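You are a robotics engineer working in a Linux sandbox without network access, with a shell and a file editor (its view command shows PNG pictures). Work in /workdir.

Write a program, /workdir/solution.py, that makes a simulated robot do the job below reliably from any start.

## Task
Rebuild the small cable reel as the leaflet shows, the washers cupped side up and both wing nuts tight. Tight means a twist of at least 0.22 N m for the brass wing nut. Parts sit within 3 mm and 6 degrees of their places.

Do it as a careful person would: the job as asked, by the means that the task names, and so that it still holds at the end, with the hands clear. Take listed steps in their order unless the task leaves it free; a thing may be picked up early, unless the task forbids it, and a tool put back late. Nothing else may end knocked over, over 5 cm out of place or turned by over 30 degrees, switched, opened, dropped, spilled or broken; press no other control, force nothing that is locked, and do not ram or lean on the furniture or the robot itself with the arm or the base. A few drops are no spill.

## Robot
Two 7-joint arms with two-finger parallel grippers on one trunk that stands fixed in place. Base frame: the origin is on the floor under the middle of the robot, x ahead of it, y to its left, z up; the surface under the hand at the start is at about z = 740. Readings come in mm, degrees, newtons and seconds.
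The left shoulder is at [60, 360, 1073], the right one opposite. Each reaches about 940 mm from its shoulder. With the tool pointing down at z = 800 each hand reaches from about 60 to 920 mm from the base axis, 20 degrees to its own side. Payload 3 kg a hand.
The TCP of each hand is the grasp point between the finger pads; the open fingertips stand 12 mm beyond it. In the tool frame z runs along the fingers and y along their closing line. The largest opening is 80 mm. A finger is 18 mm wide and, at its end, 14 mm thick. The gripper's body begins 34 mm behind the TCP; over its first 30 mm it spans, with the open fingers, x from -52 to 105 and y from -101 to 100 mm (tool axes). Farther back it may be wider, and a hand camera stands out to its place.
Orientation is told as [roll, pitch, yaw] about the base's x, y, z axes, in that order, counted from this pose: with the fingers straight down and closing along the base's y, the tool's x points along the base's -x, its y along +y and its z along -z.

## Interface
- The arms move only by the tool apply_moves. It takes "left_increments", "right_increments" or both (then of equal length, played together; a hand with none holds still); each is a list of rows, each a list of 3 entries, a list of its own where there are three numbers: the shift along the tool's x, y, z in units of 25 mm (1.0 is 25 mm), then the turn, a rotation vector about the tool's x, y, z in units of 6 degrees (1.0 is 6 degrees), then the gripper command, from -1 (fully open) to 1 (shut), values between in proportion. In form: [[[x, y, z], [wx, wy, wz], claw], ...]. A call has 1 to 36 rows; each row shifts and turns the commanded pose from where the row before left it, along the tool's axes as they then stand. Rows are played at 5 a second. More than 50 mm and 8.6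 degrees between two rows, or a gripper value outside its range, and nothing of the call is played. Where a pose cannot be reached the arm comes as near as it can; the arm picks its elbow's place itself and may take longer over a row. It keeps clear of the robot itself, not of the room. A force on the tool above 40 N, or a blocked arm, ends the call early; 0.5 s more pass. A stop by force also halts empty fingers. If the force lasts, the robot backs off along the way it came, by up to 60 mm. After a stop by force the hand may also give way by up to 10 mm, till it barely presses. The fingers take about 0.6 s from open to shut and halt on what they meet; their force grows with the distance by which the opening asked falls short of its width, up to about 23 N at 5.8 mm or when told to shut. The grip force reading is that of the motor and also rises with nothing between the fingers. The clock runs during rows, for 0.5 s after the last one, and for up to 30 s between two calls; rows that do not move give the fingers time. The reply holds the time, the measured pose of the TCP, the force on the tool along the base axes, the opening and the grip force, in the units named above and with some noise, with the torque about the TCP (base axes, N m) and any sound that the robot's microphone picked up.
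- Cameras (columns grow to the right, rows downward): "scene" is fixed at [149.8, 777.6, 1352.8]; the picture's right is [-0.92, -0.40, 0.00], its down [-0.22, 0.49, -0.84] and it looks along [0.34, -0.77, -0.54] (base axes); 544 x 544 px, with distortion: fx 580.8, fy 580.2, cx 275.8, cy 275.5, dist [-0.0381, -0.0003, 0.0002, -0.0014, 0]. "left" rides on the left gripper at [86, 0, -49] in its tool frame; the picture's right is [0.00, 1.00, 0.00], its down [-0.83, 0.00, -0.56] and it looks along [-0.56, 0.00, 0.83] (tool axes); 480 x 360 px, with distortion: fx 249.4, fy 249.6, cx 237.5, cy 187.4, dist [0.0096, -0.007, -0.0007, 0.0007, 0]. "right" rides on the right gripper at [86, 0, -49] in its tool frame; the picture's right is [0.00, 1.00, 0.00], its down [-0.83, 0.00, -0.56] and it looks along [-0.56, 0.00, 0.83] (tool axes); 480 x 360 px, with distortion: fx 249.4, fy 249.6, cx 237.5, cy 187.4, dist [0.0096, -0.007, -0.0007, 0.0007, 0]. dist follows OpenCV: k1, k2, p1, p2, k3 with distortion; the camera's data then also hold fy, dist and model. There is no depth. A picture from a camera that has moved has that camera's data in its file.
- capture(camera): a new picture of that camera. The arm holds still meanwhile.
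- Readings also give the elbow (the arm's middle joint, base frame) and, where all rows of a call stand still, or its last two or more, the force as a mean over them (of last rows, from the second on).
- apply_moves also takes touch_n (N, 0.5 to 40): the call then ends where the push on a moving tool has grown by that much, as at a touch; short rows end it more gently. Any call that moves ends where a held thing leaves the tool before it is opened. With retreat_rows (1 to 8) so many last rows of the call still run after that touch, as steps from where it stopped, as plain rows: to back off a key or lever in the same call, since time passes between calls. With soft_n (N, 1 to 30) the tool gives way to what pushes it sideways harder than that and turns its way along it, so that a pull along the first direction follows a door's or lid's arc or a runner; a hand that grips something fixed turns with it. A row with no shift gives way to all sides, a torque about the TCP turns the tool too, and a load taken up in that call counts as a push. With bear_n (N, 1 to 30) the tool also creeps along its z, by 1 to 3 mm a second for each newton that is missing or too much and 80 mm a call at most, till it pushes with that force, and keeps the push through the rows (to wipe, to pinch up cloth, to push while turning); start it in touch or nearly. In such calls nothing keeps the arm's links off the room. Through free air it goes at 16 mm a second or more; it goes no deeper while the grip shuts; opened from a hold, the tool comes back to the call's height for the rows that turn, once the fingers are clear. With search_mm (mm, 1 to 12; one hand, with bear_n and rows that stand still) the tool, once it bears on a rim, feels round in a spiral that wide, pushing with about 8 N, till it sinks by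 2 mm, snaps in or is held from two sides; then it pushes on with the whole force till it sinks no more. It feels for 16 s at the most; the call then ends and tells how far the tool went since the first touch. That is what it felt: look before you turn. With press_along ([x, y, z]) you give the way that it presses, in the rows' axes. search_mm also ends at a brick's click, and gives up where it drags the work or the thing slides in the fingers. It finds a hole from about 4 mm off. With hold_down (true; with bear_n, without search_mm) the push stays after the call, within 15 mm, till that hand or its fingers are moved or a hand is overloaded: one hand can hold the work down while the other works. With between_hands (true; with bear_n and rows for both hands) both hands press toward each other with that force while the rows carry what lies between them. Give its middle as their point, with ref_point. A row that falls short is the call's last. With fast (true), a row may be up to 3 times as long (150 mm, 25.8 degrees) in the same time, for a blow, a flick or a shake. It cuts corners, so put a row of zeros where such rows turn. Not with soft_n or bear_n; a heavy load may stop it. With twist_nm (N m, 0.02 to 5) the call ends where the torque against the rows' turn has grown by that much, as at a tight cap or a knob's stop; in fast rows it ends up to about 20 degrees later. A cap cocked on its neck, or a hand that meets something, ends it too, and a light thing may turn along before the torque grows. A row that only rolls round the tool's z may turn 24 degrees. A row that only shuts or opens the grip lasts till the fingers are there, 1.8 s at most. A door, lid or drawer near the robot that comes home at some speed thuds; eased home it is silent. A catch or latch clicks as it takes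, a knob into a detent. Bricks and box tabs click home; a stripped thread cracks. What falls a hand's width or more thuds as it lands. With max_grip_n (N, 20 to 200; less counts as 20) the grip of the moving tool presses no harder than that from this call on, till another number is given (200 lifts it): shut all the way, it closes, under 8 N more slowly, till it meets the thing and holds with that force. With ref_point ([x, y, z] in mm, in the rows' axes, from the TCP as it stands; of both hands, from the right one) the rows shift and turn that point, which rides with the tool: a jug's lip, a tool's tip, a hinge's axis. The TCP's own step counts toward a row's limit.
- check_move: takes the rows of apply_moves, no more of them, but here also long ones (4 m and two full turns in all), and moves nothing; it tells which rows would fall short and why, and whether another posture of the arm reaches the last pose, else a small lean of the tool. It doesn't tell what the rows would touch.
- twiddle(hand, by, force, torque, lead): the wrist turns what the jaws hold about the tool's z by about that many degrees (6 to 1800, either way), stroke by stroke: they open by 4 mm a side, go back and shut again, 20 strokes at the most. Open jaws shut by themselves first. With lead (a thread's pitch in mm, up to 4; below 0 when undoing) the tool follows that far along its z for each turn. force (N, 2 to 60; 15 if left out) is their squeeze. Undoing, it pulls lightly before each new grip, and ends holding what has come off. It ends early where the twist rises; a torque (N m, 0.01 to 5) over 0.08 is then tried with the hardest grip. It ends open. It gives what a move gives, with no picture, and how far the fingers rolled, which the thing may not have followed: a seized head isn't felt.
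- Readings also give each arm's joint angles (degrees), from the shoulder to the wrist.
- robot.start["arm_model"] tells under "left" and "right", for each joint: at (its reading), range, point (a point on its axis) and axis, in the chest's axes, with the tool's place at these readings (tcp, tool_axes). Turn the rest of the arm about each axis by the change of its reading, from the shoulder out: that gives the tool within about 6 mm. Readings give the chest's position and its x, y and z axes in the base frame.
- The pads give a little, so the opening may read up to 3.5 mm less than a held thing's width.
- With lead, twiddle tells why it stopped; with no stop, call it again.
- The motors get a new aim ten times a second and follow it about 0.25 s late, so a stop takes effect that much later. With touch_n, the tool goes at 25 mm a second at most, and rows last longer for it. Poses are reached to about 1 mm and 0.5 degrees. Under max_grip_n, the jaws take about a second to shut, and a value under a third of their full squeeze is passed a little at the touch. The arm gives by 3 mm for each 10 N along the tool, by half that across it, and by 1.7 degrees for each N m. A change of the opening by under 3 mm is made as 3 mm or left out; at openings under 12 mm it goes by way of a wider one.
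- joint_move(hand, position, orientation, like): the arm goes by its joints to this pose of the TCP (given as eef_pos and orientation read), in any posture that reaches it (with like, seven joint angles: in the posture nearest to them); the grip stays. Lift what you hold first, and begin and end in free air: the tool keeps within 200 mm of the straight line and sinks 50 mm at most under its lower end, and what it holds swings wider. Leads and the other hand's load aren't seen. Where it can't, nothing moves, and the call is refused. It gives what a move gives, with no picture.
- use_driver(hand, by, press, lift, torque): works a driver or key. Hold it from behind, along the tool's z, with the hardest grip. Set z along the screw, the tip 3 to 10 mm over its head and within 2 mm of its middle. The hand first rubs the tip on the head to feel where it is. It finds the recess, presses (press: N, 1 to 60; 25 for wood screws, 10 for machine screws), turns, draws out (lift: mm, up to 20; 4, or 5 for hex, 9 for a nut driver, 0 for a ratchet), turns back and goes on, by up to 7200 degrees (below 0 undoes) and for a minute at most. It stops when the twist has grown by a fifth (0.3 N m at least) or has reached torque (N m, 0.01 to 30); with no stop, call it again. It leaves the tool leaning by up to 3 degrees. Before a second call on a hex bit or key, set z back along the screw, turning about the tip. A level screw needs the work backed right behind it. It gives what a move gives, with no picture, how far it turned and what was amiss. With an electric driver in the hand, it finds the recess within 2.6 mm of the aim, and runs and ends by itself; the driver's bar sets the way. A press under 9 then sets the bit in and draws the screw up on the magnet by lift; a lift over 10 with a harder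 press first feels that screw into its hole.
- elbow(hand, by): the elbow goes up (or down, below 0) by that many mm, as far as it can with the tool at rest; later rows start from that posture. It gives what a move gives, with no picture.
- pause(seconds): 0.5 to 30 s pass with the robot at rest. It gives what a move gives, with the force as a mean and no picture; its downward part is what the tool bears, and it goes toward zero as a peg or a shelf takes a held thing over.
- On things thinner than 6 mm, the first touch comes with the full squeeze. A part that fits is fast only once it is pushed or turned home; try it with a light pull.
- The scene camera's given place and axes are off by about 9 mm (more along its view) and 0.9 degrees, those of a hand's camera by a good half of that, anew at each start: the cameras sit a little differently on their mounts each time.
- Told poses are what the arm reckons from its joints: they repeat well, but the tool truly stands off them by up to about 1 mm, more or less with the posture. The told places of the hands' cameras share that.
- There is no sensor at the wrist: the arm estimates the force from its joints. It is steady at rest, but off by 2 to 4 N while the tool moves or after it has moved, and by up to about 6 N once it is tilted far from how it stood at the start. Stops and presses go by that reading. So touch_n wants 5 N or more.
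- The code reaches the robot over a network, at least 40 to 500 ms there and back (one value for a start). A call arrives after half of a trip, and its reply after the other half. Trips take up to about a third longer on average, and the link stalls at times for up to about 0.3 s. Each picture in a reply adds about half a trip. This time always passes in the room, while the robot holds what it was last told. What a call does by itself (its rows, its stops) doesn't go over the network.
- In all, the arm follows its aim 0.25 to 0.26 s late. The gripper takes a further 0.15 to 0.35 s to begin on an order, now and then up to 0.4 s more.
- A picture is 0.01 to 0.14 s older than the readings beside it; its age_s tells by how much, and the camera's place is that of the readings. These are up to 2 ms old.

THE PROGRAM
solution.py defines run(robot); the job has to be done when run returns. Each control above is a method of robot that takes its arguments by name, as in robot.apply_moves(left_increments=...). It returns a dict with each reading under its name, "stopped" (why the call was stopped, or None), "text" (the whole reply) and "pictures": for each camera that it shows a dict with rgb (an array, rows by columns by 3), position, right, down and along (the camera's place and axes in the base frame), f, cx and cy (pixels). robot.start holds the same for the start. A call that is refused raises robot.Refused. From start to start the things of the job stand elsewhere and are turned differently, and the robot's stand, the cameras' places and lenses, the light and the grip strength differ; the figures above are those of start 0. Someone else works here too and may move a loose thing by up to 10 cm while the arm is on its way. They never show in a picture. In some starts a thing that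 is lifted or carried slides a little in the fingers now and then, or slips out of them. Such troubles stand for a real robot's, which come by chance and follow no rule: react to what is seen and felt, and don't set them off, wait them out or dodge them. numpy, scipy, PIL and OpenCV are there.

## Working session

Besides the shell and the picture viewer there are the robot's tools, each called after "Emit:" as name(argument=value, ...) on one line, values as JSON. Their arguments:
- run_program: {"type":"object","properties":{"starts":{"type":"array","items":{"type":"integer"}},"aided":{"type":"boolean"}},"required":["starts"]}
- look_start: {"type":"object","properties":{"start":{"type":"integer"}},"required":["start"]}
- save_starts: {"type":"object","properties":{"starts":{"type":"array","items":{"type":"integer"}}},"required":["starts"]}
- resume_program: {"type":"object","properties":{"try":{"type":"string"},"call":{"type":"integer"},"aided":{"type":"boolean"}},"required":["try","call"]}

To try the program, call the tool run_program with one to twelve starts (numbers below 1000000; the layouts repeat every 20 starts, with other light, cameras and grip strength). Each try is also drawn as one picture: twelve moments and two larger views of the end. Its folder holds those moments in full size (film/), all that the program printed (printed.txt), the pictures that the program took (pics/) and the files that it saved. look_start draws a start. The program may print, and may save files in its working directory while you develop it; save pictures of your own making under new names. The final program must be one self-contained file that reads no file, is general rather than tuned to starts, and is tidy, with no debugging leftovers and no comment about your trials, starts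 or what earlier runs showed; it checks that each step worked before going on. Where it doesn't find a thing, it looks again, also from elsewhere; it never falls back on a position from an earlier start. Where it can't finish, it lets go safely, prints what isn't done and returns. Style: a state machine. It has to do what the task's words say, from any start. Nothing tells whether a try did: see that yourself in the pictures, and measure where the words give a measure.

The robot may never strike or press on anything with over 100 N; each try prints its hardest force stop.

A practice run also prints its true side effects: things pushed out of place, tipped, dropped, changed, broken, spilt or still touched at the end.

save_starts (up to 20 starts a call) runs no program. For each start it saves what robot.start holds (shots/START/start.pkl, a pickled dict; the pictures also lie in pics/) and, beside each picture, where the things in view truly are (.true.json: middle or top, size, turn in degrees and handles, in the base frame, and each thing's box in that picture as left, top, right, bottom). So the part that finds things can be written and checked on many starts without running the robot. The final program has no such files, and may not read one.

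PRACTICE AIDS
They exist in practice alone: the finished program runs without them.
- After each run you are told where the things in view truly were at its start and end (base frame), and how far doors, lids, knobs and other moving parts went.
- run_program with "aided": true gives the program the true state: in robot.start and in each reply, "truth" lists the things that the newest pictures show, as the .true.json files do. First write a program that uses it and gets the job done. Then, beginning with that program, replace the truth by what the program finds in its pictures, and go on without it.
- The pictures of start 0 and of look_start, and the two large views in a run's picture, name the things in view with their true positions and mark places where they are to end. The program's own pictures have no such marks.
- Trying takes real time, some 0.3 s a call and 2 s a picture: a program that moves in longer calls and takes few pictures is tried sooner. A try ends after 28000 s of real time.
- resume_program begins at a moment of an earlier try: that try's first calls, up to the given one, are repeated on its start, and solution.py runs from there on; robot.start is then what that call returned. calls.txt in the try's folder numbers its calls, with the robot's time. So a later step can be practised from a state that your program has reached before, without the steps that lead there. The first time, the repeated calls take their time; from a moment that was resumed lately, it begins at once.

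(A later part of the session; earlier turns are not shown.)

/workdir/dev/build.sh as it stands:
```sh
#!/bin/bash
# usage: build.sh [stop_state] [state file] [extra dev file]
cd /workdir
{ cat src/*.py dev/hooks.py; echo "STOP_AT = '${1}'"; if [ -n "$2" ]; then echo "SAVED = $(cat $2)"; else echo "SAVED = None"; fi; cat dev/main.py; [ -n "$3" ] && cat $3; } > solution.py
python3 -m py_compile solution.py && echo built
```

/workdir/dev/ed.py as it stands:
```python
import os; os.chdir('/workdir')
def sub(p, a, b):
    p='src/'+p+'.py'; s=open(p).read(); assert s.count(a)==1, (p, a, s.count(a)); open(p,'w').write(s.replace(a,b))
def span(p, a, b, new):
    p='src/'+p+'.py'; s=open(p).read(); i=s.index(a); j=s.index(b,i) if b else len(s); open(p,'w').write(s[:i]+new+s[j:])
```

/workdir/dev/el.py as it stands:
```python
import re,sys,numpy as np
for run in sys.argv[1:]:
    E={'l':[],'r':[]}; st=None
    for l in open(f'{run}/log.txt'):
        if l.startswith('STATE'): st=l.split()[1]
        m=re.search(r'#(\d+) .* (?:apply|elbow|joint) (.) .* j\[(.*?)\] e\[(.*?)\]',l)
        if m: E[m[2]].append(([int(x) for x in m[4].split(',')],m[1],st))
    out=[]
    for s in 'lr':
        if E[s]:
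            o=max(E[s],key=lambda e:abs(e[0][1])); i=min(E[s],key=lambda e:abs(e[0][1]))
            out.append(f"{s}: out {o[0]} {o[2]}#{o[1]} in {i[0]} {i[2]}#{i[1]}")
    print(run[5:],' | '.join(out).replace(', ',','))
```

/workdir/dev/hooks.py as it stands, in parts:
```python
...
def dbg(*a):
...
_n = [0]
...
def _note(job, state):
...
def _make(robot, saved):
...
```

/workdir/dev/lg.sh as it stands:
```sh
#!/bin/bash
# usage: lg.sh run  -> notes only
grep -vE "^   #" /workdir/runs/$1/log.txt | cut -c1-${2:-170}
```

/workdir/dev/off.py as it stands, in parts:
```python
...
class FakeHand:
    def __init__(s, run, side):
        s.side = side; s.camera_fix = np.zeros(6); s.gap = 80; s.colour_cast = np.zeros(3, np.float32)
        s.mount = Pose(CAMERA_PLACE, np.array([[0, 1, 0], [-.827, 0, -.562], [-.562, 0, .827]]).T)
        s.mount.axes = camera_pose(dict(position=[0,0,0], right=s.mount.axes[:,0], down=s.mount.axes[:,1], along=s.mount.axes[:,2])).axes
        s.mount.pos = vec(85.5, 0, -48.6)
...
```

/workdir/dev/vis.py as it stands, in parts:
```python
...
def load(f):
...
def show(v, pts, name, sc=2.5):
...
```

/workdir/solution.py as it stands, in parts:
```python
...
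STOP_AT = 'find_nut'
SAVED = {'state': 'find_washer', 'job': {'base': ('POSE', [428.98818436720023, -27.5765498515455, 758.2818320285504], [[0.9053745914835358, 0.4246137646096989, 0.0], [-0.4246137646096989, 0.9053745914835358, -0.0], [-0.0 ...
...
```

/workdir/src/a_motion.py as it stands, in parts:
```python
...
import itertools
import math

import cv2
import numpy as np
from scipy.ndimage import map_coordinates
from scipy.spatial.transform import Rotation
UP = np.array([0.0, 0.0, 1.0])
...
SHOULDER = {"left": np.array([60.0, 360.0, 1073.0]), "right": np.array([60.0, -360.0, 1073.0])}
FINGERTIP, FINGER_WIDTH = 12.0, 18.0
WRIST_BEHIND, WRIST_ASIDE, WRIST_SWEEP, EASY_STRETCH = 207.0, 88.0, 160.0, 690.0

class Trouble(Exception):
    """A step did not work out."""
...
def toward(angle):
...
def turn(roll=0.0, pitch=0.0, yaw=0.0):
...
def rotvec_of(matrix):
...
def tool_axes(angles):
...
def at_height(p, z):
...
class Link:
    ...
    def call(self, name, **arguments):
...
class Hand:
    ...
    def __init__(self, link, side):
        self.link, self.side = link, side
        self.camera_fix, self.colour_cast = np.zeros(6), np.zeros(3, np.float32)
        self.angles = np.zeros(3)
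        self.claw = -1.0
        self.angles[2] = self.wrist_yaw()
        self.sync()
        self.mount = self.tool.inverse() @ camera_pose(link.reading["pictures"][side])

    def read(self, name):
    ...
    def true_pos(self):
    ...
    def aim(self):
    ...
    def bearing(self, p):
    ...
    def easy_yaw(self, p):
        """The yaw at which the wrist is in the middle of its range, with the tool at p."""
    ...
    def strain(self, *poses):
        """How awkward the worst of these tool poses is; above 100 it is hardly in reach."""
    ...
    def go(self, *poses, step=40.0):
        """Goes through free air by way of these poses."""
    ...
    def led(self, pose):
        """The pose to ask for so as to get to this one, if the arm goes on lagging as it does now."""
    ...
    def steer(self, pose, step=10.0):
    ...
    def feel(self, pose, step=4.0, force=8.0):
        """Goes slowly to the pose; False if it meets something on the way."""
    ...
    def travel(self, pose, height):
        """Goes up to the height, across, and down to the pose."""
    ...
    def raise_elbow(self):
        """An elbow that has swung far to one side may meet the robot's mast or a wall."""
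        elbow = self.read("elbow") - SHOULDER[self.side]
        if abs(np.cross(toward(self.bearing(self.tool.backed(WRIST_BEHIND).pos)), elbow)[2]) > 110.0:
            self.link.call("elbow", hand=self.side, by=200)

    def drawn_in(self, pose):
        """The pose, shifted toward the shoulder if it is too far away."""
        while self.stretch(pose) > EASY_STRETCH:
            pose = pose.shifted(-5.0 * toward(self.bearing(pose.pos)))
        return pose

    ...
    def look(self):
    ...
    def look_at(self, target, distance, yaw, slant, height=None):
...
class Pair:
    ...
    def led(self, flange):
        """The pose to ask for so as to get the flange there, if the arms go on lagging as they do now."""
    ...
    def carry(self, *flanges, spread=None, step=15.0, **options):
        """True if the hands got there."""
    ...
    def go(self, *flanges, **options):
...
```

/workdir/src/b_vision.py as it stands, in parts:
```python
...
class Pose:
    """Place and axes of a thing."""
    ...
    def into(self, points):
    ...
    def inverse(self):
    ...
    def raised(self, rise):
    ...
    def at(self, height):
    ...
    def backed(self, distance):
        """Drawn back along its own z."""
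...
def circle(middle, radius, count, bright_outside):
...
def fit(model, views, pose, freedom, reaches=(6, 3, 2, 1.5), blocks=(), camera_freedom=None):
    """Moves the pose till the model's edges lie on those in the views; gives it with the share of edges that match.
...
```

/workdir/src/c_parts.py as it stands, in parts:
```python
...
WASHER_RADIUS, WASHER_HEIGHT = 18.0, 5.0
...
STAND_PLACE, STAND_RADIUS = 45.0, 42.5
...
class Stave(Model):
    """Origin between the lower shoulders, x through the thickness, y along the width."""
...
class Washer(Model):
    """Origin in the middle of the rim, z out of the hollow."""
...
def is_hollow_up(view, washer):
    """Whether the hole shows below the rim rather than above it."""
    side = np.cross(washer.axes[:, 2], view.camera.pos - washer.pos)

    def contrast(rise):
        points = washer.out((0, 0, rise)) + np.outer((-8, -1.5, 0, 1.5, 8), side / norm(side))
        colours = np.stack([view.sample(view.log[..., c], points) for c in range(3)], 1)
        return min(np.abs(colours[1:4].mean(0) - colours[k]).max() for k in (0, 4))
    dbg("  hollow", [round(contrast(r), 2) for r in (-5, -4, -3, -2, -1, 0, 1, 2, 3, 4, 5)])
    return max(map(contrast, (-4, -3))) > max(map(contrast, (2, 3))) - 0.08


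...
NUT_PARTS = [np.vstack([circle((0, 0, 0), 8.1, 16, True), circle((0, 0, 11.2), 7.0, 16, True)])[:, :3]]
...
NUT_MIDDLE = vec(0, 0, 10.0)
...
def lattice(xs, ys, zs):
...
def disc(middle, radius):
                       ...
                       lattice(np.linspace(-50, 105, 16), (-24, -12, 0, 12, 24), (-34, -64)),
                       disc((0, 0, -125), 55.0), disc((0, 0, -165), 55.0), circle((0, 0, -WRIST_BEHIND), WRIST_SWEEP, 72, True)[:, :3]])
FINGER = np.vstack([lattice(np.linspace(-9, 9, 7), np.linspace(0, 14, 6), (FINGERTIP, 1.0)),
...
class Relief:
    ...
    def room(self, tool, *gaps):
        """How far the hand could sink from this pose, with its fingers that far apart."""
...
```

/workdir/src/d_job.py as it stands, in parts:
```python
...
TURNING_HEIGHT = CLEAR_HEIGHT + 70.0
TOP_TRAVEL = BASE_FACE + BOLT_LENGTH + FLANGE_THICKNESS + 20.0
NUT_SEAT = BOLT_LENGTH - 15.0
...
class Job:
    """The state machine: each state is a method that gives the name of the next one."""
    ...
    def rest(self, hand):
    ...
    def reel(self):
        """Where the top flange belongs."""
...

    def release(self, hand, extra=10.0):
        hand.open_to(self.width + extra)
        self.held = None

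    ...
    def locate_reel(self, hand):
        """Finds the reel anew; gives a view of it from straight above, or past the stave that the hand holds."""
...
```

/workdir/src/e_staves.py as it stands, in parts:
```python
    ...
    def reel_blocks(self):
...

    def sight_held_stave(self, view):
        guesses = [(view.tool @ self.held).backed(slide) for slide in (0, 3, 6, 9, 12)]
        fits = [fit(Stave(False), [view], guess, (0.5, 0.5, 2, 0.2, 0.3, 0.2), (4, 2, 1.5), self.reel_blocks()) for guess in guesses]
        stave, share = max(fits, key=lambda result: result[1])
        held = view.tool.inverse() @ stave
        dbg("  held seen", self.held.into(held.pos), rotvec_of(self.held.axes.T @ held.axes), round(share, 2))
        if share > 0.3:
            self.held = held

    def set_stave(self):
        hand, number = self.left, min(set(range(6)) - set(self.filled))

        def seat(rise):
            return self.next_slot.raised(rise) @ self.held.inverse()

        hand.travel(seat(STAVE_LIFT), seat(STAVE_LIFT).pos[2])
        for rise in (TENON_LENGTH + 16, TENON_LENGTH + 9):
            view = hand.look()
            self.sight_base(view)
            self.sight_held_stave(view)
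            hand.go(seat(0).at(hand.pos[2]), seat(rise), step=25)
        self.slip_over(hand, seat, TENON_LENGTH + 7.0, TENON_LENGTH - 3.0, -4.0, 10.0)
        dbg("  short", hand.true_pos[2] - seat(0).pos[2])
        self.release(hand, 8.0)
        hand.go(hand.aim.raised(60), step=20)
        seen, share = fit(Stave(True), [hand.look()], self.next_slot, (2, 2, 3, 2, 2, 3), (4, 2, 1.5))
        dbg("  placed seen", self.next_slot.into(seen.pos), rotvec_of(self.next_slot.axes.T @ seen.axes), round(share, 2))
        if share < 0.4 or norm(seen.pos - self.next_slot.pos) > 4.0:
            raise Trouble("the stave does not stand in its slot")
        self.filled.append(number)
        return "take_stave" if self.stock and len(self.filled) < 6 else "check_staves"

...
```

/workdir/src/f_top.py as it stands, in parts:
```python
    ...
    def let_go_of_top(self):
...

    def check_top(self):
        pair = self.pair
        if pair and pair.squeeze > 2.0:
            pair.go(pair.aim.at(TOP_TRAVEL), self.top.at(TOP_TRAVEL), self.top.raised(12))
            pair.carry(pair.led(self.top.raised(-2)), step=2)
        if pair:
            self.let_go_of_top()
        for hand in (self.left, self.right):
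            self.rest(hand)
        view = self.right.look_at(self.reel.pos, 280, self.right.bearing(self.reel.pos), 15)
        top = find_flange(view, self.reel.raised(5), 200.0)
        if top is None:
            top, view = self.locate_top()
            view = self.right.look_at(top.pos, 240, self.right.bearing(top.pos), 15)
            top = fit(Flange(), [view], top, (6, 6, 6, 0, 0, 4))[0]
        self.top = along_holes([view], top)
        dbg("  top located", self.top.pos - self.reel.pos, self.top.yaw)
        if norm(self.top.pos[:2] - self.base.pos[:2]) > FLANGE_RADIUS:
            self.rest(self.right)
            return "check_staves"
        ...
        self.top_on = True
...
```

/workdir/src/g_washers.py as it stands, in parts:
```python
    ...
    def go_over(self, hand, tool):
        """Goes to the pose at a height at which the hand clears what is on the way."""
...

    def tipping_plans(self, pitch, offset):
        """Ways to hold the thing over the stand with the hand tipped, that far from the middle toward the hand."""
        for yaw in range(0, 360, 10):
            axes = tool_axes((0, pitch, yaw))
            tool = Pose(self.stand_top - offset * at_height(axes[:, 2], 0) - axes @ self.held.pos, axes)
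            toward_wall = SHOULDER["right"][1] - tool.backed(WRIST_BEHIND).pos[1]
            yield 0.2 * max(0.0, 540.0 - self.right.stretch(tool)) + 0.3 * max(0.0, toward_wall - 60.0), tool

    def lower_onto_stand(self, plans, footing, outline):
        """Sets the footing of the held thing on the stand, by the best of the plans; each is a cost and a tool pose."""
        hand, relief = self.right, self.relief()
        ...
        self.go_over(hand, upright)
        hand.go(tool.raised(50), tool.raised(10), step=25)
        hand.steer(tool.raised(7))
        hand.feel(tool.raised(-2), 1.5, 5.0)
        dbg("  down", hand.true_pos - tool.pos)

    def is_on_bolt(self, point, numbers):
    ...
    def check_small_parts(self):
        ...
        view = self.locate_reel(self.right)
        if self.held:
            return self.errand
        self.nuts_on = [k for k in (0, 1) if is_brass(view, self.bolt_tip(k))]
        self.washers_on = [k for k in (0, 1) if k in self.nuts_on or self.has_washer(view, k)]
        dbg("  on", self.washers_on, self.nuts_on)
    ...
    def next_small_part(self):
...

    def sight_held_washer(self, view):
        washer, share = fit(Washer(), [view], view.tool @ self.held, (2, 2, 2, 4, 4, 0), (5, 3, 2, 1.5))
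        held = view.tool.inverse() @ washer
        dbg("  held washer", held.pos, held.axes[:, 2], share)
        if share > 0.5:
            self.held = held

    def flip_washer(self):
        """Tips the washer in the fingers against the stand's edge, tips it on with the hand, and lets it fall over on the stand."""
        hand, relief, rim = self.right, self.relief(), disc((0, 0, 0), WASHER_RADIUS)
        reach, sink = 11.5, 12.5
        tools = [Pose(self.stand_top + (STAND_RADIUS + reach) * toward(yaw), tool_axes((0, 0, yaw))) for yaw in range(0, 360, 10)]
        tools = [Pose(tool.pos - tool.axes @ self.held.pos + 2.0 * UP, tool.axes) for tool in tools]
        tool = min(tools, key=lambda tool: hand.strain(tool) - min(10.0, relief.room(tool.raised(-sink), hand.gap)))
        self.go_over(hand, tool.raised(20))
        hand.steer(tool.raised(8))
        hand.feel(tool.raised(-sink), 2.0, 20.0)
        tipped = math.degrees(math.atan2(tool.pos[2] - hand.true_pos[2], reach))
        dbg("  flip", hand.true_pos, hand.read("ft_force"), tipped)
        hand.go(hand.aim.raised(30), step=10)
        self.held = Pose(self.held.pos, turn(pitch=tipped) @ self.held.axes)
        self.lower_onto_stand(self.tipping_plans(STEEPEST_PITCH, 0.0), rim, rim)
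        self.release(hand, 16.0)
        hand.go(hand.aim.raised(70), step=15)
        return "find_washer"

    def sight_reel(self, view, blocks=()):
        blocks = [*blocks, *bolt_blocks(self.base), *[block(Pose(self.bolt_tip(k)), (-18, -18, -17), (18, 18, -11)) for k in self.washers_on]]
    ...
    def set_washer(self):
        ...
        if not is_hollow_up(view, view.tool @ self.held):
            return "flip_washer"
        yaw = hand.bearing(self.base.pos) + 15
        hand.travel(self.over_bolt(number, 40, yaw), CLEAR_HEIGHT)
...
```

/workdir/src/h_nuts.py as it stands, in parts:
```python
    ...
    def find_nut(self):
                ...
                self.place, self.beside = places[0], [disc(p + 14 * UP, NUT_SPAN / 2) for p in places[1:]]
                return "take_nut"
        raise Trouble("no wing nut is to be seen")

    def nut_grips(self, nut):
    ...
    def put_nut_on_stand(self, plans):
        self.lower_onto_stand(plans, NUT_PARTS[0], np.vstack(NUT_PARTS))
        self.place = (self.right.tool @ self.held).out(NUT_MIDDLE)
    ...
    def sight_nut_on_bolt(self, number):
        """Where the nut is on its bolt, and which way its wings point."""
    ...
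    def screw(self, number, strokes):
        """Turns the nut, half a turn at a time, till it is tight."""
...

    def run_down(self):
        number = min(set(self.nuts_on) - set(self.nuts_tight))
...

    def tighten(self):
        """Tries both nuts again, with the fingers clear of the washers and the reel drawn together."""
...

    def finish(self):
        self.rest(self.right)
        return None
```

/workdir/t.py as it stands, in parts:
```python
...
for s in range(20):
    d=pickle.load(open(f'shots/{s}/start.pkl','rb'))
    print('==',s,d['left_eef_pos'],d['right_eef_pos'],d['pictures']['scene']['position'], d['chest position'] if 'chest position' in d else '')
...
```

Emit:
resume_program(try="027_start5", call=148, aided=true)

```text
start 5: the program ran to its end; ended at 587 s after 210 calls; force stops 0; side effects: rl washer1 is still touched; picture: runs/036_start5/film.png
truly, at the start (base frame, mm): bolted reel flange middle [429.0, -28.0, 803.0], turned -24.0 degrees; reel stave middle [415.0, 357.0, 801.0], turned -7.0 degrees; reel stave middle [407.0, 289.0, 801.0], turned -7.0 degrees; reel stave middle [399.0, 221.0, 801.0], turned -7.0 degrees; reel stave middle [534.0, 343.0, 801.0], turned -7.0 degrees; reel stave middle [526.0, 275.0, 801.0], turned -7.0 degrees; reel stave middle [519.0, 208.0, 801.0], turned -7.0 degrees; loose reel flange middle [481.0, -335.0, 790.0], turned -104.0 degrees; cupped washer middle [348.0, -218.0, 761.0], turned -104.0 degrees; cupped washer middle [336.0, -269.0, 761.0], turned -104.0 degrees; brass wing nut middle [369.0, -395.0, 757.0], turned -129.0 degrees; brass wing nut middle [360.0, -326.0, 757.0], turned -180.0 degrees; leaflet middle [745.0, -95.0, 873.0], turned -93.0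 degrees; stave board middle [467.0, 282.0, 750.0], turned -97.0 degrees; flange board middle [438.0, -324.0, 762.0], turned -104.0 degrees
truly, at the end (base frame, mm): bolted reel flange middle [429.0, -29.0, 803.0], turned -25.0 degrees; reel stave middle [424.0, 29.0, 797.0], turned -85.0 degrees; reel stave middle [482.0, -54.0, 797.0], turned 155.0 degrees; reel stave middle [434.0, -87.0, 797.0], turned -85.0 degrees; reel stave middle [376.0, -4.0, 797.0], turned -25.0 degrees; reel stave middle [477.0, 4.0, 797.0], turned -145.0 degrees; loose reel flange middle [429.0, -28.0, 843.0], turned -25.0 degrees; cupped washer middle [348.0, -219.0, 761.0], turned -104.0 degrees; cupped washer middle [463.0, -44.0, 873.0], turned -108.0 degrees; leaflet middle [745.0, -95.0, 873.0], turned -93.0 degrees; stave board middle [467.0, 282.0, 750.0], turned -97.0 degrees; flange board middle [438.0, -325.0, 762.0], turned -104.0 degrees
TROUBLE set_washer 167 the right hand did not get through: stopped in row 12 (right hand): the arm was blocked; t
TROUBLE set_washer 215 the part does not slip into its place
TROUBLE set_washer 262 the part does not slip into its place
TROUBLE set_washer 309 the part does not slip into its place
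TROUBLE set_washer 356 the part does not slip into its place
```

```bash
cd /workdir; sed -n '/STATE set_washer after/,/STATE check_small/p' runs/036_start5/log.txt | head -32 | cut -c1-210; grep -n "hollow\|held washer\|NEW.*washer" runs/036_start5/log.txt | head -12;  grep -h "elbow\|>>" runs/036_start5/log.txt | head -8 | cut -c1-200
```

```text
STATE set_washer after call 158
   #159 t271.4 apply r n9 p[510.3,-290.8,810.5] o[0.1,-0.2,60.2] F[-0.4,1.3,1.1] T[-0.16,-0.04,-0.07] g33.8/33.1 j[-116,-26,132,142,46,27,-84] e[198,-218,1333] 
   #160 t272.7 elbow r n0 p[510.4,-290.9,810.6] o[0.0,-0.3,60.2] F[-0.6,0.4,0.0] T[-0.11,-0.08,-0.01] g33.8/32.8 j[-136,-19,150,144,28,21,-72] e[212,-273,1348] {'hand': 'right', 'by': 200}
      >> right hand out of reach, approached as far as the arm can: row 1
   #161 t274.1 apply r n4 p[508.8,-288.4,797.3] o[-0.1,0.4,59.8] F[-1.2,0.7,2.3] T[-0.23,-0.03,0.0] g33.8/32.8 j[-134,-22,149,143,32,21,-74] e[219,-257,1339] 
   #162 t276.9 apply r n11 p[510.6,-288.4,780.6] o[0.0,-0.2,60.3] F[-2.0,2.6,7.2] T[-0.18,-0.13,0.02] g34.2/33.0 j[-127,-28,144,141,47,23,-85] e[224,-224,1320] {'touch_n': 20.0}
  flip [ 510.6 -288.4  780.6] [-2.   2.6  7.2] 38.48
   #163 t278.6 apply r n5 p[509.6,-289.5,807.9] o[0.0,-0.3,60.3] F[-1.6,1.0,0.5] T[-0.12,-0.19,-0.24] g34.0/33.0 j[-122,-24,137,143,42,25,-81] e[204,-234,1337] 
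  put 31.59 [ 482.88 -338.27  802.25] [ -0.  74. -60.] 512.51 -38.5
  check every row is in reach
   #165 t283.3 apply r n20 p[484.2,-339.9,892.0] o[0.3,0.1,-59.7] F[-1.4,-0.5,0.3] T[0.16,-0.25,-0.01] g34.0/32.5 j[-82,-22,90,150,38,37,35] e[125,-233,1367] 
   #166 t285.0 elbow r n0 p[484.0,-340.0,892.0] o[0.3,0.1,-59.6] F[0.7,-0.8,0.0] T[0.17,-0.11,0.04] g34.0/33.1 j[-61,-4,64,152,7,30,57] e[133,-338,1391] {'hand': 'right', 'by': 200}
      >> right hand out of reach, approached as far as the arm can: row 1
   #167 t288.0 apply r n13 p[483.8,-340.8,862.8] o[-0.1,74.2,-59.8] F[1.8,3.4,0.4] T[-0.29,-0.24,0.49] g34.0/32.9 j[-60,45,45,118,20,84,38] e[243,-562,1253] 
      >> the right forearm leant on something, up to 18 N
      >> stops so far: 1
      >> stopped in row 12 (right hand): the arm was blocked; the commanded pose is now the measured one
TROUBLE set_washer the right hand did not get through: stopped in row 12 (right hand): the arm was blocked; the commanded pose is now the measured one
STATE check_small_parts after call 167
STATE set_washer after call 172
   #173 capture right
  held washer [-0.55  0.82  3.74] [-0.61 -0.01 -0.79] 0.0
  hollow [np.float64(0.12), np.float64(0.07), np.float64(0.07), np.float64(0.05), np.float64(0.03), np.float64(0.06), np.float64(0.02), np.float64(0.05), np.float64(0.05), np.float64(0.06), np.float64(0.1)]
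   #174 t307.4 apply r n22 p[460.3,-44.3,909.8] o[-0.5,-35.2,57.0] F[0.5,1.2,0.4] T[-0.2,-0.09,0.09] g34.0/33.3 j[-89,-10,134,141,104,13,-110] e[118,-246,1374] 
      >> stops so far: 1
   #175 capture right
  held washer [-0.55  0.82  3.74] [-0.61 -0.01 -0.79] 0.0
  reel seen [ 0.74  0.66 -1.9 ] 0.11 0.93
   #176 t309.2 apply r n5 p[460.1,-44.2,883.5] o[-0.5,-35.2,57.1] F[-0.3,2.3,0.1] T[-0.3,-0.21,0.1] g34.0/32.6 j[-91,-16,135,139,112,16,-116] e[121,-220,1362] 
      >> stops so far: 1
   #177 t310.4 apply r n3 p[461.0,-43.4,875.5] o[-0.9,-34.6,57.3] F[-0.1,1.7,0.1] T[-0.09,-0.24,0.1] g34.0/33.1 j[-91,-18,135,139,112,17,-116] e[121,-210,1357] 
      >> stops so far: 1
11:   NEW 150 cupped washer [ 348. -218.  761.] -104.0 0
12:   NEW 150 cupped washer [ 336. -269.  761.] -104.0 0
66:  held washer [-0.55  0.82  3.74] [-0.61 -0.01 -0.79] 0.0
67:  hollow [np.float64(0.12), np.float64(0.07), np.float64(0.07), np.float64(0.05), np.float64(0.03), np.float64(0.06), np.float64(0.02), np.float64(0.05), np.float64(0.05), np.float64(0.06), np.float64(0.1)]
71:  held washer [-0.55  0.82  3.74] [-0.61 -0.01 -0.79] 0.0
191:  held washer [-0.55  0.82  3.74] [-0.61 -0.01 -0.79] 0.0
192:  hollow [np.float64(0.17), np.float64(0.06), np.float64(0.09), np.float64(0.1), np.float64(0.03), np.float64(0.06), np.float64(0.01), np.float64(0.03), np.float64(0.04), np.float64(0.03), np.float64(0.08)]
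196:  held washer [-0.55  0.82  3.74] [-0.61 -0.01 -0.79] 0.0
316:  held washer [-0.55  0.82  3.74] [-0.61 -0.01 -0.79] 0.0
317:  hollow [np.float64(0.13), np.float64(0.06), np.float64(0.08), np.float64(0.09), np.float64(0.02), np.float64(0.05), np.float64(0.04), np.float64(0.02), np.float64(0.04), np.float64(0.02), np.float64(0.05)]
321:  held washer [-0.55  0.82  3.74] [-0.61 -0.01 -0.79] 0.0
441:  held washer [-0.55  0.82  3.74] [-0.61 -0.01 -0.79] 0.0
   #152 t259.5 elbow r n0 p[337.1,-270.0,806.0] o[-0.1,-0.1,63.5] F[-1.8,-0.5,0.2] T[0.1,-0.18,-0.03] g46.0/0.1 j[-80,-7,112,171,46,9,-77] e[124,-279,1383] {'hand': 'right', 'by': 200}
      >> right hand out of reach, approached as far as the arm can: row 1
   #160 t272.7 elbow r n0 p[510.4,-290.9,810.6] o[0.0,-0.3,60.2] F[-0.6,0.4,0.0] T[-0.11,-0.08,-0.01] g33.8/32.8 j[-136,-19,150,144,28,21,-72] e[212,-273,1348] {'hand': 'right', 'by': 200}
      >> right hand out of reach, approached as far as the arm can: row 1
   #166 t285.0 elbow r n0 p[484.0,-340.0,892.0] o[0.3,0.1,-59.6] F[0.7,-0.8,0.0] T[0.17,-0.11,0.04] g34.0/33.1 j[-61,-4,64,152,7,30,57] e[133,-338,1391] {'hand': 'right', 'by': 200}
      >> right hand out of reach, approached as far as the arm can: row 1
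      >> the right forearm leant on something, up to 18 N
      >> stops so far: 1
```

```bash
cd /workdir; python3 - <<'E'
import pickle,numpy as np,cv2
tiles=[]
for s in (5,11,17,2,8,16,0,10):
    st=pickle.load(open(f'shots/{s}/start.pkl','rb'))
    xs=np.arange(1200,-100,-5.); ys=np.arange(200,-1000,-5.)
    X,Y=np.meshgrid(xs,ys,indexing='ij'); P=np.stack([X,Y,0*X+740],-1)
    out=np.zeros(X.shape+(3,),np.uint8)
    for c in ('scene','right'):
        p=st['pictures'][c]; A=np.array([p['right'],p['down'],p['along']]); q=(P-p['position'])@A.T
        u=(q[...,0]/q[...,2]*p['f']+p['cx']).astype(np.float32); v=(q[...,1]/q[...,2]*p['f']+p['cy']).astype(np.float32)
        im=cv2.remap(p['rgb'],u,v,cv2.INTER_LINEAR); ok=(q[...,2]>0)&(u>0)&(v>0)&(u<p['rgb'].shape[1]-1)&(v<p['rgb'].shape[0]-1)
        out[ok]=im[ok]
    for y in (-360,-500,-600,-700): out[::4,int((200-y)/5)]=(255,0,0) if y==-360 else (0,255,0)
    cv2.putText(out,str(s),(5,20),0,0.7,(255,255,0),2); tiles.append(out)
cv2.imwrite('m.png',np.vstack([np.hstack(tiles[:4]),np.hstack(tiles[4:])])[...,::-1])
E
```

```text
(no output)
```

View /workdir/m.png

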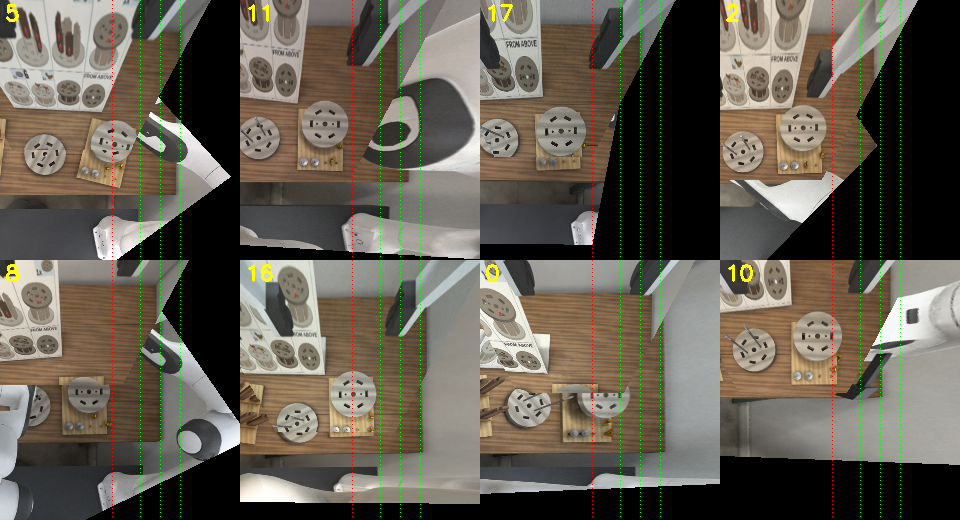

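```bash
cd /workdir; python3 - <<'E'
exec(open('dev/ed.py').read())
sub('a_motion','WRIST_BEHIND, WRIST_ASIDE, WRIST_SWEEP, EASY_STRETCH = 207.0, 88.0, 160.0, 690.0','WRIST_BEHIND, WRIST_ASIDE, WRIST_RADIUS, EASY_STRETCH = 207.0, 88.0, 80.0, 690.0')
sub('c_parts','circle((0, 0, -WRIST_BEHIND), WRIST_SWEEP, 72, True)[:, :3]','disc((0, 0, -WRIST_BEHIND), WRIST_RADIUS)')
span('a_motion','''        elbow = self.read("elbow")''','''    def drawn_in''','''        elbow = self.read("elbow") - SHOULDER[self.side]
        leftward = np.cross(toward(self.bearing(self.tool.backed(WRIST_BEHIND).pos)), elbow)[2]
        if not -50.0 < (leftward if self.side == "right" else -leftward) < 110.0:
            self.link.call("elbow", hand=self.side, by=200)

''')
sub('a_motion',"meet the robot's mast or a wall","meet the robot's trunk or a wall")
span('g_washers','''    def tipping_plans''','''    def lower_onto_stand''','''    def tipping_plans(self, pitch, offset):
        """Ways to hold the thing over the stand with the hand tipped, that far from the middle toward the hand.

        Tipped in line with the forearm the wrist would flip over, so it is rather tipped across it.
        """
        for yaw in range(70, 191, 10):
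            axes = tool_axes((0, pitch, self.right.bearing(self.stand_top) + yaw))
            yield 0.5 * abs(yaw - 110), Pose(self.stand_top - offset * at_height(axes[:, 2], 0) - axes @ self.held.pos, axes)

''')
sub('g_washers','''        hand.go(tool.raised(50), tool.raised(10), step=25)
        hand.steer(tool.raised(7))
        hand.feel(tool.raised(-2), 1.5, 5.0)
        dbg("  down", hand.true_pos - tool.pos)
''','''        hand.travel(tool.raised(50), upright.pos[2])
        hand.steer(tool.raised(18))
        hand.feel(tool.raised(-2), 1.5, 5.0)
        dbg("  down", hand.true_pos - tool.pos)
        place = hand.tool @ self.held
        self.release(hand, 15.0)
        hand.go(hand.aim.raised(60), step=15)
        return place

    def put_down(self):
        """Lays a small part that cannot be placed as it is held on the stand, to be taken anew."""
        bulk = lattice((-12, 12), (-12, 12), (-2, 2))
        self.lower_onto_stand(self.tipping_plans(0.0, 0.0), bulk, bulk)
        return "check_small_parts"
''')
sub('g_washers','''        if self.held:
            return self.errand
''','''        if self.held:
            errand, self.errand = self.errand, "put_down"
            return errand
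''')
sub('e_staves','''        if self.held:
            return self.errand
''','''        if self.held:
            errand, self.errand = self.errand, "rack_stave"
            return errand
''')
span('g_washers','''    def sight_held_washer''','''    def sight_reel''','''    def sight_held_washer(self, view):
        if not self.sight_held(view, Washer(), (2, 2, 2, 4, 4, 0), 0.5):
            raise Trouble("the washer is not to be seen in the fingers")

    def tip_washer(self):
        """Tips a washer that lies hollow side down in the fingers, against the stand's edge."""
        hand, relief = self.right, self.relief()
        reach, sink = 11.5, 12.5
        tools = [Pose(self.stand_top + (STAND_RADIUS + reach) * toward(yaw), tool_axes((0, 0, yaw))) for yaw in range(0, 360, 10)]
        tools = [Pose(tool.pos - tool.axes @ self.held.pos, tool.axes) for tool in tools]
        tool = min(tools, key=lambda tool: hand.strain(tool) - min(10.0, relief.room(tool.raised(-sink), hand.gap)))
        self.go_over(hand, tool.raised(20))
        hand.steer(tool.raised(8))
        hand.feel(tool.raised(-sink), 2.0, 20.0)
        tipped = math.degrees(math.atan2(tool.pos[2] - hand.true_pos[2], reach))
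        dbg("  flip", hand.true_pos, hand.read("ft_force"), tipped)
        self.held, self.errand = Pose(self.held.pos, turn(pitch=tipped) @ self.held.axes), "flip_washer"
        hand.go(hand.aim.raised(30), step=10)
        return "flip_washer"

    def flip_washer(self):
        """Tips the washer on past upright, and lets it fall over on the stand."""
        rim = disc((0, 0, 0), WASHER_RADIUS)
        self.lower_onto_stand(self.tipping_plans(STEEPEST_PITCH, -10.0), rim, rim)
        return "find_washer"

''')
sub('g_washers','''            return "flip_washer"
        yaw''','''            return "tip_washer"
        yaw''')
span('h_nuts','''        self.lower_onto_stand(plans, NUT_PARTS[0]''','''        return "take_nut"

    def stand_nut''','''        self.place = self.lower_onto_stand(plans, NUT_PARTS[0], np.vstack(NUT_PARTS)).out(NUT_MIDDLE)
''')
span('e_staves','''    def sight_held_stave''','''    def set_stave''','')
sub('e_staves','''self.sight_held_stave(view)''','''self.sight_held(view, Stave(False), (0.5, 0.5, 2, 0.2, 0.3, 0.2), 0.3, self.reel_blocks())''')
sub('d_job','''    def release(self''','''    def sight_held(self, view, model, freedom, least_share, blocks=()):
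        """Corrects the thing's place in the fingers, where it may have slid down; False if it does not show."""
        guesses = [(view.tool @ self.held).raised(-slide) for slide in (0, 3, 6, 9, 12)]
        thing, share = max((fit(model, [view], guess, freedom, (4, 2, 1.5), blocks) for guess in guesses), key=lambda result: result[1])
        dbg("  held seen", guesses[0].into(thing.pos), rotvec_of(guesses[0].axes.T @ thing.axes), round(share, 2))
        if share > least_share:
            self.held = view.tool.inverse() @ thing
        return share > least_share

    def release(self''')
span('f_top','''    def check_top(self):''','''        for hand in (self.left, self.right):
            self.rest(hand)''','''    def put_top_back(self):
        pair = self.pair
        if pair and pair.squeeze > 2.0:
            pair.go(pair.aim.at(TOP_TRAVEL), self.top.at(TOP_TRAVEL), self.top.raised(12))
            pair.carry(pair.led(self.top.raised(-2)), step=2)
        if pair:
            self.let_go_of_top()

    def check_top(self):
        self.put_top_back()
''')
span('h_nuts','''    def finish(self):''',None,'''    def finish(self):
        self.locate_reel(self.right)
        for number in (0, 1):
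            self.check_nut_is_down(number)
        self.rest(self.right)
        print("The reel is rebuilt and both wing nuts are tight.")
        return None
''')
span('h_nuts','''    def run_down(self):''','''    def tighten''','''    def check_nut_is_down(self, number):
        if self.sight_nut_on_bolt(number).pos[2] > self.base.pos[2] + NUT_SEAT + 2.5:
            raise Trouble("a wing nut stands above its washer")

    def run_down(self):
        number = min(set(self.nuts_on) - set(self.nuts_tight))
        self.screw(number, 20)
        self.locate_reel(self.right)
        self.check_nut_is_down(number)
        self.nuts_tight.append(number)
        return self.next_small_part()

''')
sub('c_parts','[round(contrast(r), 2) for r in','[round(float(contrast(r)), 2) for r in')
open('src/i_run.py','w').write('''
    # ------------------------------------------------------------ giving up

    @property
    def progress(self):
        return sum(map(bool, (self.top, self.base, self.top_on))) + sum(map(len, (self.filled, self.washers_on, self.nuts_on, self.nuts_tight)))

    def set_down(self):
        """Lowers whatever a hand still holds onto its board, and lets go there."""
        if self.held:
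            hand, spot = (self.right, self.stand_top) if self.top_on else (self.left, self.rack.pos)
            tool = Pose(spot + FINGERTIP * UP, tool_axes((0, 0, hand.easy_yaw(spot))))
            hand.travel(hand.drawn_in(tool.at(TURNING_HEIGHT)), TURNING_HEIGHT)
            hand.feel(tool)
            self.release(hand, 20.0)

    def give_up(self):
        for step in (self.put_top_back, self.set_down, *(partial(move, hand) for move in (self.back_off, self.rest) for hand in (self.left, self.right))):
            with suppress(*SETBACKS):
                step()
        undone = [(6 - len(self.filled), "stave(s) to set"), (1 - self.top_on, "top flange to put on"), (2 - len(self.washers_on), "washer(s) to lay"),
                  (2 - len(self.nuts_tight), "wing nut(s) to tighten"), (1, "last check to pass")]
        print("Not done:", ", ".join(f"{count} {what}" for count, what in undone if count))


SETBACKS = (Trouble, ValueError, ArithmeticError, cv2.error)
AFTER_TROUBLE = {
    "find_top": ("find_top",),
    "find_base": ("find_base",),
    "check_staves": ("check_staves", "find_rack", "take_stave", "set_stave", "find_stave", "fetch_stave", "rack_stave", "drag_stave"),
    "check_top": ("check_top", "take_top", "set_top"),
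    "check_small_parts": ("check_small_parts", "put_down", "find_washer", "take_washer", "set_washer", "tip_washer", "flip_washer",
                          "find_nut", "take_nut", "lay_nut", "stand_nut", "set_nut", "run_down", "tighten", "finish"),
}
MOST_STEPS_WITHOUT_PROGRESS = 45


def run(robot):
    job, state = Job(robot), "find_top"
    best, steps = 0, 0
    while state and steps < MOST_STEPS_WITHOUT_PROGRESS:
        try:
            state = getattr(job, state)()
        except SETBACKS as trouble:
            print(f"{state}: {trouble}")
            state = next(check for check, states in AFTER_TROUBLE.items() if state in states)
        best, steps = max(best, job.progress), 0 if job.progress > best else steps + 1
    if state:
        job.give_up()
''')
sub('a_motion','''import math

''','''import math
from contextlib import suppress
from functools import partial

''')
E
cat > dev/main.py <<'E'

def run(robot):
    import traceback
    job, state = _make(robot, SAVED)
    state, troubles = START_AT or state or "find_top", 0
    best, steps = 0, 0
    while state and state != STOP_AT and steps < MOST_STEPS_WITHOUT_PROGRESS and troubles <= MAX_TROUBLES:
        _note(job, state)
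        try:
            state = getattr(job, state)()
        except SETBACKS as t:
            if not isinstance(t, Trouble): dbg(traceback.format_exc()); print('BUG', repr(t))
            dbg('TROUBLE', state, t); print('TROUBLE', state, _n[0], str(t)[:80])
            troubles += 1
            state = next(check for check, states in AFTER_TROUBLE.items() if state in states)
        best, steps = max(best, job.progress), 0 if job.progress > best else steps + 1
    _note(job, state); print('END', state)
    if state and state != STOP_AT: job.left.look(); job.right.look(); job.give_up()
    if state is None: job.right.look_at(job.reel.pos, 200, 0, 40); job.rest(job.right)
START_AT = None
MAX_TROUBLES = 6
E
cat > dev/fw.py <<'E'
_sw = Job.set_washer
_c = [0]
def _set(self):
    global STEEPEST_PITCH
    _c[0] += 1
    if _c[0] == 1:
        self.sight_held_washer(self.right.look())
        self.tip_washer()
        STEEPEST_PITCH = 70
        r = self.flip_washer()
        STEEPEST_PITCH = 56
        return r
    return _sw(self)
Job.set_washer = _set
E
dev/build.sh run_down runs/027_start5/state148.txt dev/fw.py
```

```text
built
```

Emit:
resume_program(try="027_start5", call=148, aided=true)

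```text
start 5: the program ran to its end; ended at 481 s after 131 calls; force stops 0; side effects: none; picture: runs/037_start5/film.png
truly, at the start (base frame, mm): bolted reel flange middle [429.0, -28.0, 803.0], turned -24.0 degrees; reel stave middle [415.0, 357.0, 801.0], turned -7.0 degrees; reel stave middle [407.0, 289.0, 801.0], turned -7.0 degrees; reel stave middle [399.0, 221.0, 801.0], turned -7.0 degrees; reel stave middle [534.0, 343.0, 801.0], turned -7.0 degrees; reel stave middle [526.0, 275.0, 801.0], turned -7.0 degrees; reel stave middle [519.0, 208.0, 801.0], turned -7.0 degrees; loose reel flange middle [481.0, -335.0, 790.0], turned -104.0 degrees; cupped washer middle [348.0, -218.0, 761.0], turned -104.0 degrees; cupped washer middle [336.0, -269.0, 761.0], turned -104.0 degrees; brass wing nut middle [369.0, -395.0, 757.0], turned -129.0 degrees; brass wing nut middle [360.0, -326.0, 757.0], turned -180.0 degrees; leaflet middle [745.0, -95.0, 873.0], turned -93.0 degrees; stave board middle [467.0, 282.0, 750.0], turned -97.0 degrees; flange board middle [438.0, -324.0, 762.0], turned -104.0 degrees
truly, at the end (base frame, mm): bolted reel flange middle [430.0, -29.0, 803.0], turned -25.0 degrees; reel stave middle [381.0, -62.0, 797.0], turned 34.0 degrees; reel stave middle [425.0, 29.0, 797.0], turned -86.0 degrees; reel stave middle [482.0, -54.0, 797.0], turned 155.0 degrees; reel stave middle [434.0, -87.0, 797.0], turned -85.0 degrees; reel stave middle [377.0, -4.0, 797.0], turned -26.0 degrees; reel stave middle [478.0, 4.0, 797.0], turned -145.0 degrees; loose reel flange middle [429.0, -29.0, 843.0], turned -26.0 degrees; cupped washer middle [399.0, -14.0, 851.0], turned -118.0 degrees; cupped washer middle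 [460.0, -43.0, 851.0], turned -17.0 degrees; brass wing nut middle [369.0, -397.0, 757.0], turned -130.0 degrees; brass wing nut middle [460.0, -44.0, 869.0], turned 11.0 degrees; leaflet middle [745.0, -95.0, 873.0], turned -93.0 degrees; stave board middle [467.0, 282.0, 750.0], turned -97.0 degrees; flange board middle [437.0, -329.0, 762.0], turned -104.0 degrees
END run_down
```

```bash
cd /workdir; dev/lg.sh 037_start5 130 | sed -n '12,200p' | grep -v "board\|washers\|out of reach\|stopped in row\|washer grip\|  off \|check every"; python3 dev/el.py runs/037_start5;  grep -E "o\[[-0-9.]*,[5-7][0-9]" runs/037_start5/log.txt | grep touch | cut -c1-200
```

```text
   NEW 151 brass wing nut [ 371. -393.  757.] -129.0 90
   NEW 151 brass wing nut [ 363. -326.  757.] -180.0 90
STATE take_washer after call 151
   NEW 154 leaflet [745. -95. 873.] -93.0 0
  washer seen [ 336.27 -268.98  762.98] 0.81 1.0
STATE set_washer after call 159
   NEW 160 cupped washer [ 336. -269.  787.] -103.0 0
  held seen [-0.04 -0.27 -0.07] [ 0.68 -1.28  0.  ] 0.84
  flip [ 518.1 -293.2  775. ] [0.9 2.7 2.1] 46.68
  put 10.0 [ 486.34 -339.53  801.34] [  0.   70.  133.4] 310.41 -22.02
  down [ 1.16  0.23 -1.56]
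STATE find_washer after call 172
   NEW 175 cupped washer [ 503. -356.  786.] -26.0 0
STATE take_washer after call 175
  washer seen [ 502.78 -356.    788.54] 0.67 1.0
STATE set_washer after call 182
   NEW 183 cupped washer [ 503. -356.  810.] -28.0 0
  held seen [ 0.33 -0.07 -0.45] [ 0.85 -0.33 -0.  ] 0.94
  hollow [0.57, 0.64, 0.61, 0.4, 0.77, 0.33, 0.05, 0.01, 0.03, 0.06, 0.02]
  held seen [-0.14  0.17 -0.15] [-0.45 -0.79  0.  ] 0.81
  reel seen [ 0.65  0.58 -2.21] 0.28 1.0
  washer placed [-0.23 -0.22  0.75] 0.22 0.79
STATE find_washer after call 191
STATE take_washer after call 194
  washer seen [ 348.44 -221.05  762.9 ] 0.84 1.0
STATE set_washer after call 201
   NEW 202 cupped washer [ 348. -222.  786.] -104.0 0
  held seen [-0.2  -0.22  0.06] [ 0.11 -1.67  0.  ] 0.61
  hollow [0.25, 0.32, 0.32, 0.47, 0.54, 0.03, 0.07, 0.05, 0.13, 0.1, 0.07]
  held seen [ 0.17 -0.71 -0.05] [0.47 1.   0.  ] 0.88
  reel seen [ 0.15 -0.1  -0.21] 0.07 0.92
  washer placed [0.42 0.07 0.09] 1.03 0.7
STATE find_nut after call 211
  nuts [array([ 361.29, -329.96,  756.91]), array([ 373.39, -399.4 ,  756.99])]
STATE take_nut after call 214
  nut found [ 362.34 -329.83  755.77] 89.03 -179.57 0.33 0.03497982
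  nut grip 55.56 [ 362.34 -331.58  761.1 ] 0.0 16.5 6.5 lay_nut
  nut seen [ 1.08 -0.46 -1.14] 0.02209979
  down [0.55 0.43 0.7 ]
  gap 15.8
STATE lay_nut after call 226
   NEW 227 brass wing nut [ 362. -329.  781.] 173.0 91
  put 0.03 [ 461.37 -315.59  799.92] [ -0.05   0.   140.  ] 322.55 3.89
  down [ 0.03  0.09 -2.32]
STATE take_nut after call 234
   NEW 236 brass wing nut [ 459. -317.  791.] -48.0 90
  nut found [ 460.25 -317.01  790.7 ] 89.79 -48.57 0.41 0.011659151
  nut grip -28.97 [ 454.47 -320.82  792.86] 30.92 38.6 9.5 stand_nut
  nut seen [ 1.3   1.03 -1.25] 0.11421778
  down [-0.78 -0.29  0.54]
  gap 37.8
STATE stand_nut after call 245
  held nut [-17.68  -0.25  12.01] [ 0.9   0.01 -0.43] [ 0.02 -1.    0.02] 0.5555403
  put 0.0 [ 475.62 -324.14  803.79] [ -0.    56.   112.81] 340.63 1.36
  down [ 1.28  0.74 -2.09]
STATE take_nut after call 255
   NEW 257 brass wing nut [ 475. -321.  794.] 23.0 0
  nut found [ 475.85 -321.16  793.78] 1.11 23.2 -0.02 0.02530005
  nut grip -34.74 [ 476.   -321.13  801.78] 1.07 38.6 10.0 set_nut
  nut seen [-0.2   1.04 -1.39] 0.041266188
  down [ 0.29  0.   -0.08]
  gap 37.8
STATE set_nut after call 265
  held nut [-1.33 -0.21 19.26] [ 0.02  0.01 -1.  ] [-0.    1.    0.01] 0.05603924
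  held nut [-2.32 -0.24 19.74] [ 0.02  0.01 -1.  ] [-0.01  1.    0.01] 0.06846726
  reel seen [-0.17  0.12  0.62] -0.12 0.98
  nut off [-0.27 -0.3  -9.48]
STATE run_down after call 279
037_start5 r: out [166,-538,1326] stand_nut#248 in [22,-139,1310] take_washer#152
   #170 t292.2 apply r n14 p[487.5,-339.3,821.8] o[-0.4,69.8,132.8] F[-2.5,6.8,4.5] T[0.38,0.02,-0.28] g34.0/33.4 j[-106,-32,132,149,-98,46,-5] e[176,-172,1313] {'touch_n': 5.0}
   #253 t440.7 apply r n14 p[476.9,-323.4,801.7] o[0.1,56.0,113.0] F[-1.6,4.4,2.6] T[-0.06,-0.1,0.04] g37.8/33.0 j[1,23,21,143,-85,64,-17] e[254,-328,1333] {'touch_n': 5.0}
```

```bash
cd /workdir; cat > dev/jt.py <<'E'
import re,sys
st=None;last=None
for l in open(f'/workdir/runs/{sys.argv[1]}/log.txt'):
    if l.startswith('STATE'): st=l.split()[1]
    m=re.search(r'#(\d+) \S+ (apply|elbow|joint) '+sys.argv[2]+r' .* p\[(.*?)\] o\[(.*?)\].* j\[(.*?)\] e\[(.*?)\]',l)
    if m and int(sys.argv[3])<=int(m[1])<=int(sys.argv[4]):
        e=[int(x) for x in m[6].split(',')]
        if last is None or max(abs(a-b) for a,b in zip(e,last))>40 or m[2]!='apply':
            print(m[1],m[2][0],st,[round(float(x)) for x in m[3].split(',')],[round(float(x)) for x in m[4].split(',')][1:],m[5],e); last=e
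E
python3 dev/jt.py 037_start5 r 0 300 | sed 's/, /,/g'
```

```text
149 a find_washer [392,-338,994] [19,4] 32,-23,-28,150,-10,70,9 [33,-422,1392]
150 e find_washer [392,-338,994] [19,4] 17,-21,-13,150,-4,70,4 [30,-388,1397]
152 a take_washer [337,-270,806] [0,63] -59,-38,102,166,84,38,-100 [22,-139,1310]
153 e take_washer [337,-270,806] [0,63] -86,-4,114,172,35,7,-69 [130,-296,1385]
156 a take_washer [337,-269,781] [0,63] -115,-13,151,166,67,7,-94 [156,-251,1365]
157 a take_washer [336,-269,767] [0,63] -103,-20,142,162,84,12,-106 [149,-206,1347]
161 a set_washer [518,-295,807] [0,50] -115,-29,130,140,49,29,-77 [202,-206,1323]
162 e set_washer [518,-295,807] [0,50] -151,-18,162,144,17,20,-54 [224,-298,1349]
164 a set_washer [518,-293,775] [0,50] -136,-27,151,140,40,20,-71 [238,-244,1321]
167 a set_washer [488,-341,874] [0,133] -123,-3,126,151,6,27,-135 [152,-340,1386]
168 a set_washer [488,-341,874] [70,134] -101,-18,124,154,-100,52,-13 [153,-233,1359]
169 a set_washer [486,-340,841] [70,133] -103,-27,128,151,-99,47,-8 [166,-190,1331]
172 a set_washer [488,-340,881] [70,133] -99,-16,122,154,-99,53,-15 [149,-244,1365]
173 a find_washer [390,-323,994] [19,7] -119,33,127,148,-23,75,21 [55,-508,1364]
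174 e find_washer [390,-322,994] [19,7] -141,24,148,150,-12,71,10 [38,-435,1390]
176 a take_washer [502,-358,836] [0,46] -128,-16,133,147,29,24,-66 [193,-287,1362]
184 a set_washer [461,-42,916] [1,57] -91,-13,130,133,14,41,-28 [125,-241,1370]
188 a set_washer [461,-41,867] [2,57] -95,-21,135,133,25,37,-36 [132,-199,1348]
192 a find_washer [386,-322,993] [19,6] -120,34,128,149,-23,75,22 [50,-510,1363]
193 e find_washer [386,-322,993] [19,6] -141,25,148,150,-12,71,11 [35,-437,1389]
195 a take_washer [348,-221,806] [0,71] -94,-7,129,167,36,10,-70 [129,-272,1380]
198 a take_washer [348,-221,781] [0,71] -106,-15,147,163,60,9,-89 [145,-230,1360]
203 a set_washer [401,-12,910] [2,57] -56,-28,102,136,41,48,-41 [34,-178,1343]
204 e set_washer [401,-12,909] [2,57] -85,-8,131,138,12,39,-20 [113,-255,1378]
208 a set_washer [400,-12,862] [2,57] -87,-17,135,138,22,33,-27 [111,-210,1358]
210 a set_washer [400,-12,907] [2,57] -81,-9,128,138,12,38,-20 [109,-251,1377]
212 a find_nut [388,-322,992] [19,6] -118,34,127,149,-24,75,22 [54,-510,1363]
213 e find_nut [388,-322,993] [19,6] -139,24,146,150,-12,71,12 [38,-439,1389]
215 a take_nut [368,-328,831] [4,6] -115,8,114,169,-23,21,16 [122,-404,1391]
216 e take_nut [368,-328,831] [4,6] -115,8,114,169,-23,21,16 [122,-404,1391]
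219 e take_nut [361,-321,832] [4,96] -122,8,120,170,-41,18,-57 [118,-402,1392]
221 a take_nut [362,-330,793] [0,0] -132,-8,150,168,45,6,-26 [168,-301,1376]
224 a take_nut [364,-332,762] [0,0] -123,-21,147,160,81,12,-54 [195,-234,1342]
229 a lay_nut [462,-314,850] [0,140] -57,7,60,155,-15,22,-122 [162,-386,1382]
232 a lay_nut [461,-316,798] [0,140] -41,19,39,152,-41,18,-104 [217,-427,1352]
234 a lay_nut [462,-316,858] [0,140] -59,4,64,155,-8,23,-128 [153,-371,1386]
239 a take_nut [439,-319,820] [-18,50] -79,29,71,158,-132,30,66 [170,-517,1338]
240 e take_nut [438,-318,820] [-18,50] -59,15,56,154,-139,19,84 [184,-433,1366]
248 a stand_nut [476,-324,854] [0,113] -82,34,79,148,-58,40,-67 [166,-538,1326]
249 e stand_nut [476,-324,854] [0,113] -57,8,59,153,-19,24,-94 [167,-395,1380]
250 a stand_nut [476,-324,854] [56,112] -22,17,44,147,-82,69,-23 [219,-361,1358]
251 e stand_nut [476,-324,854] [56,112] -1,13,23,147,-79,63,-24 [206,-329,1364]
253 a stand_nut [477,-323,802] [56,113] 1,23,21,143,-85,64,-17 [254,-328,1333]
255 a stand_nut [477,-323,862] [56,113] 0,12,23,147,-78,63,-25 [198,-328,1367]
258 a take_nut [477,-318,868] [4,94] -15,2,21,152,-12,26,-78 [153,-354,1386]
263 a take_nut [476,-320,802] [0,113] -16,15,18,151,-18,16,-95 [217,-379,1359]
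267 a set_nut [463,-42,910] [1,102] -1,11,40,134,-13,39,-54 [186,-310,1370]
```

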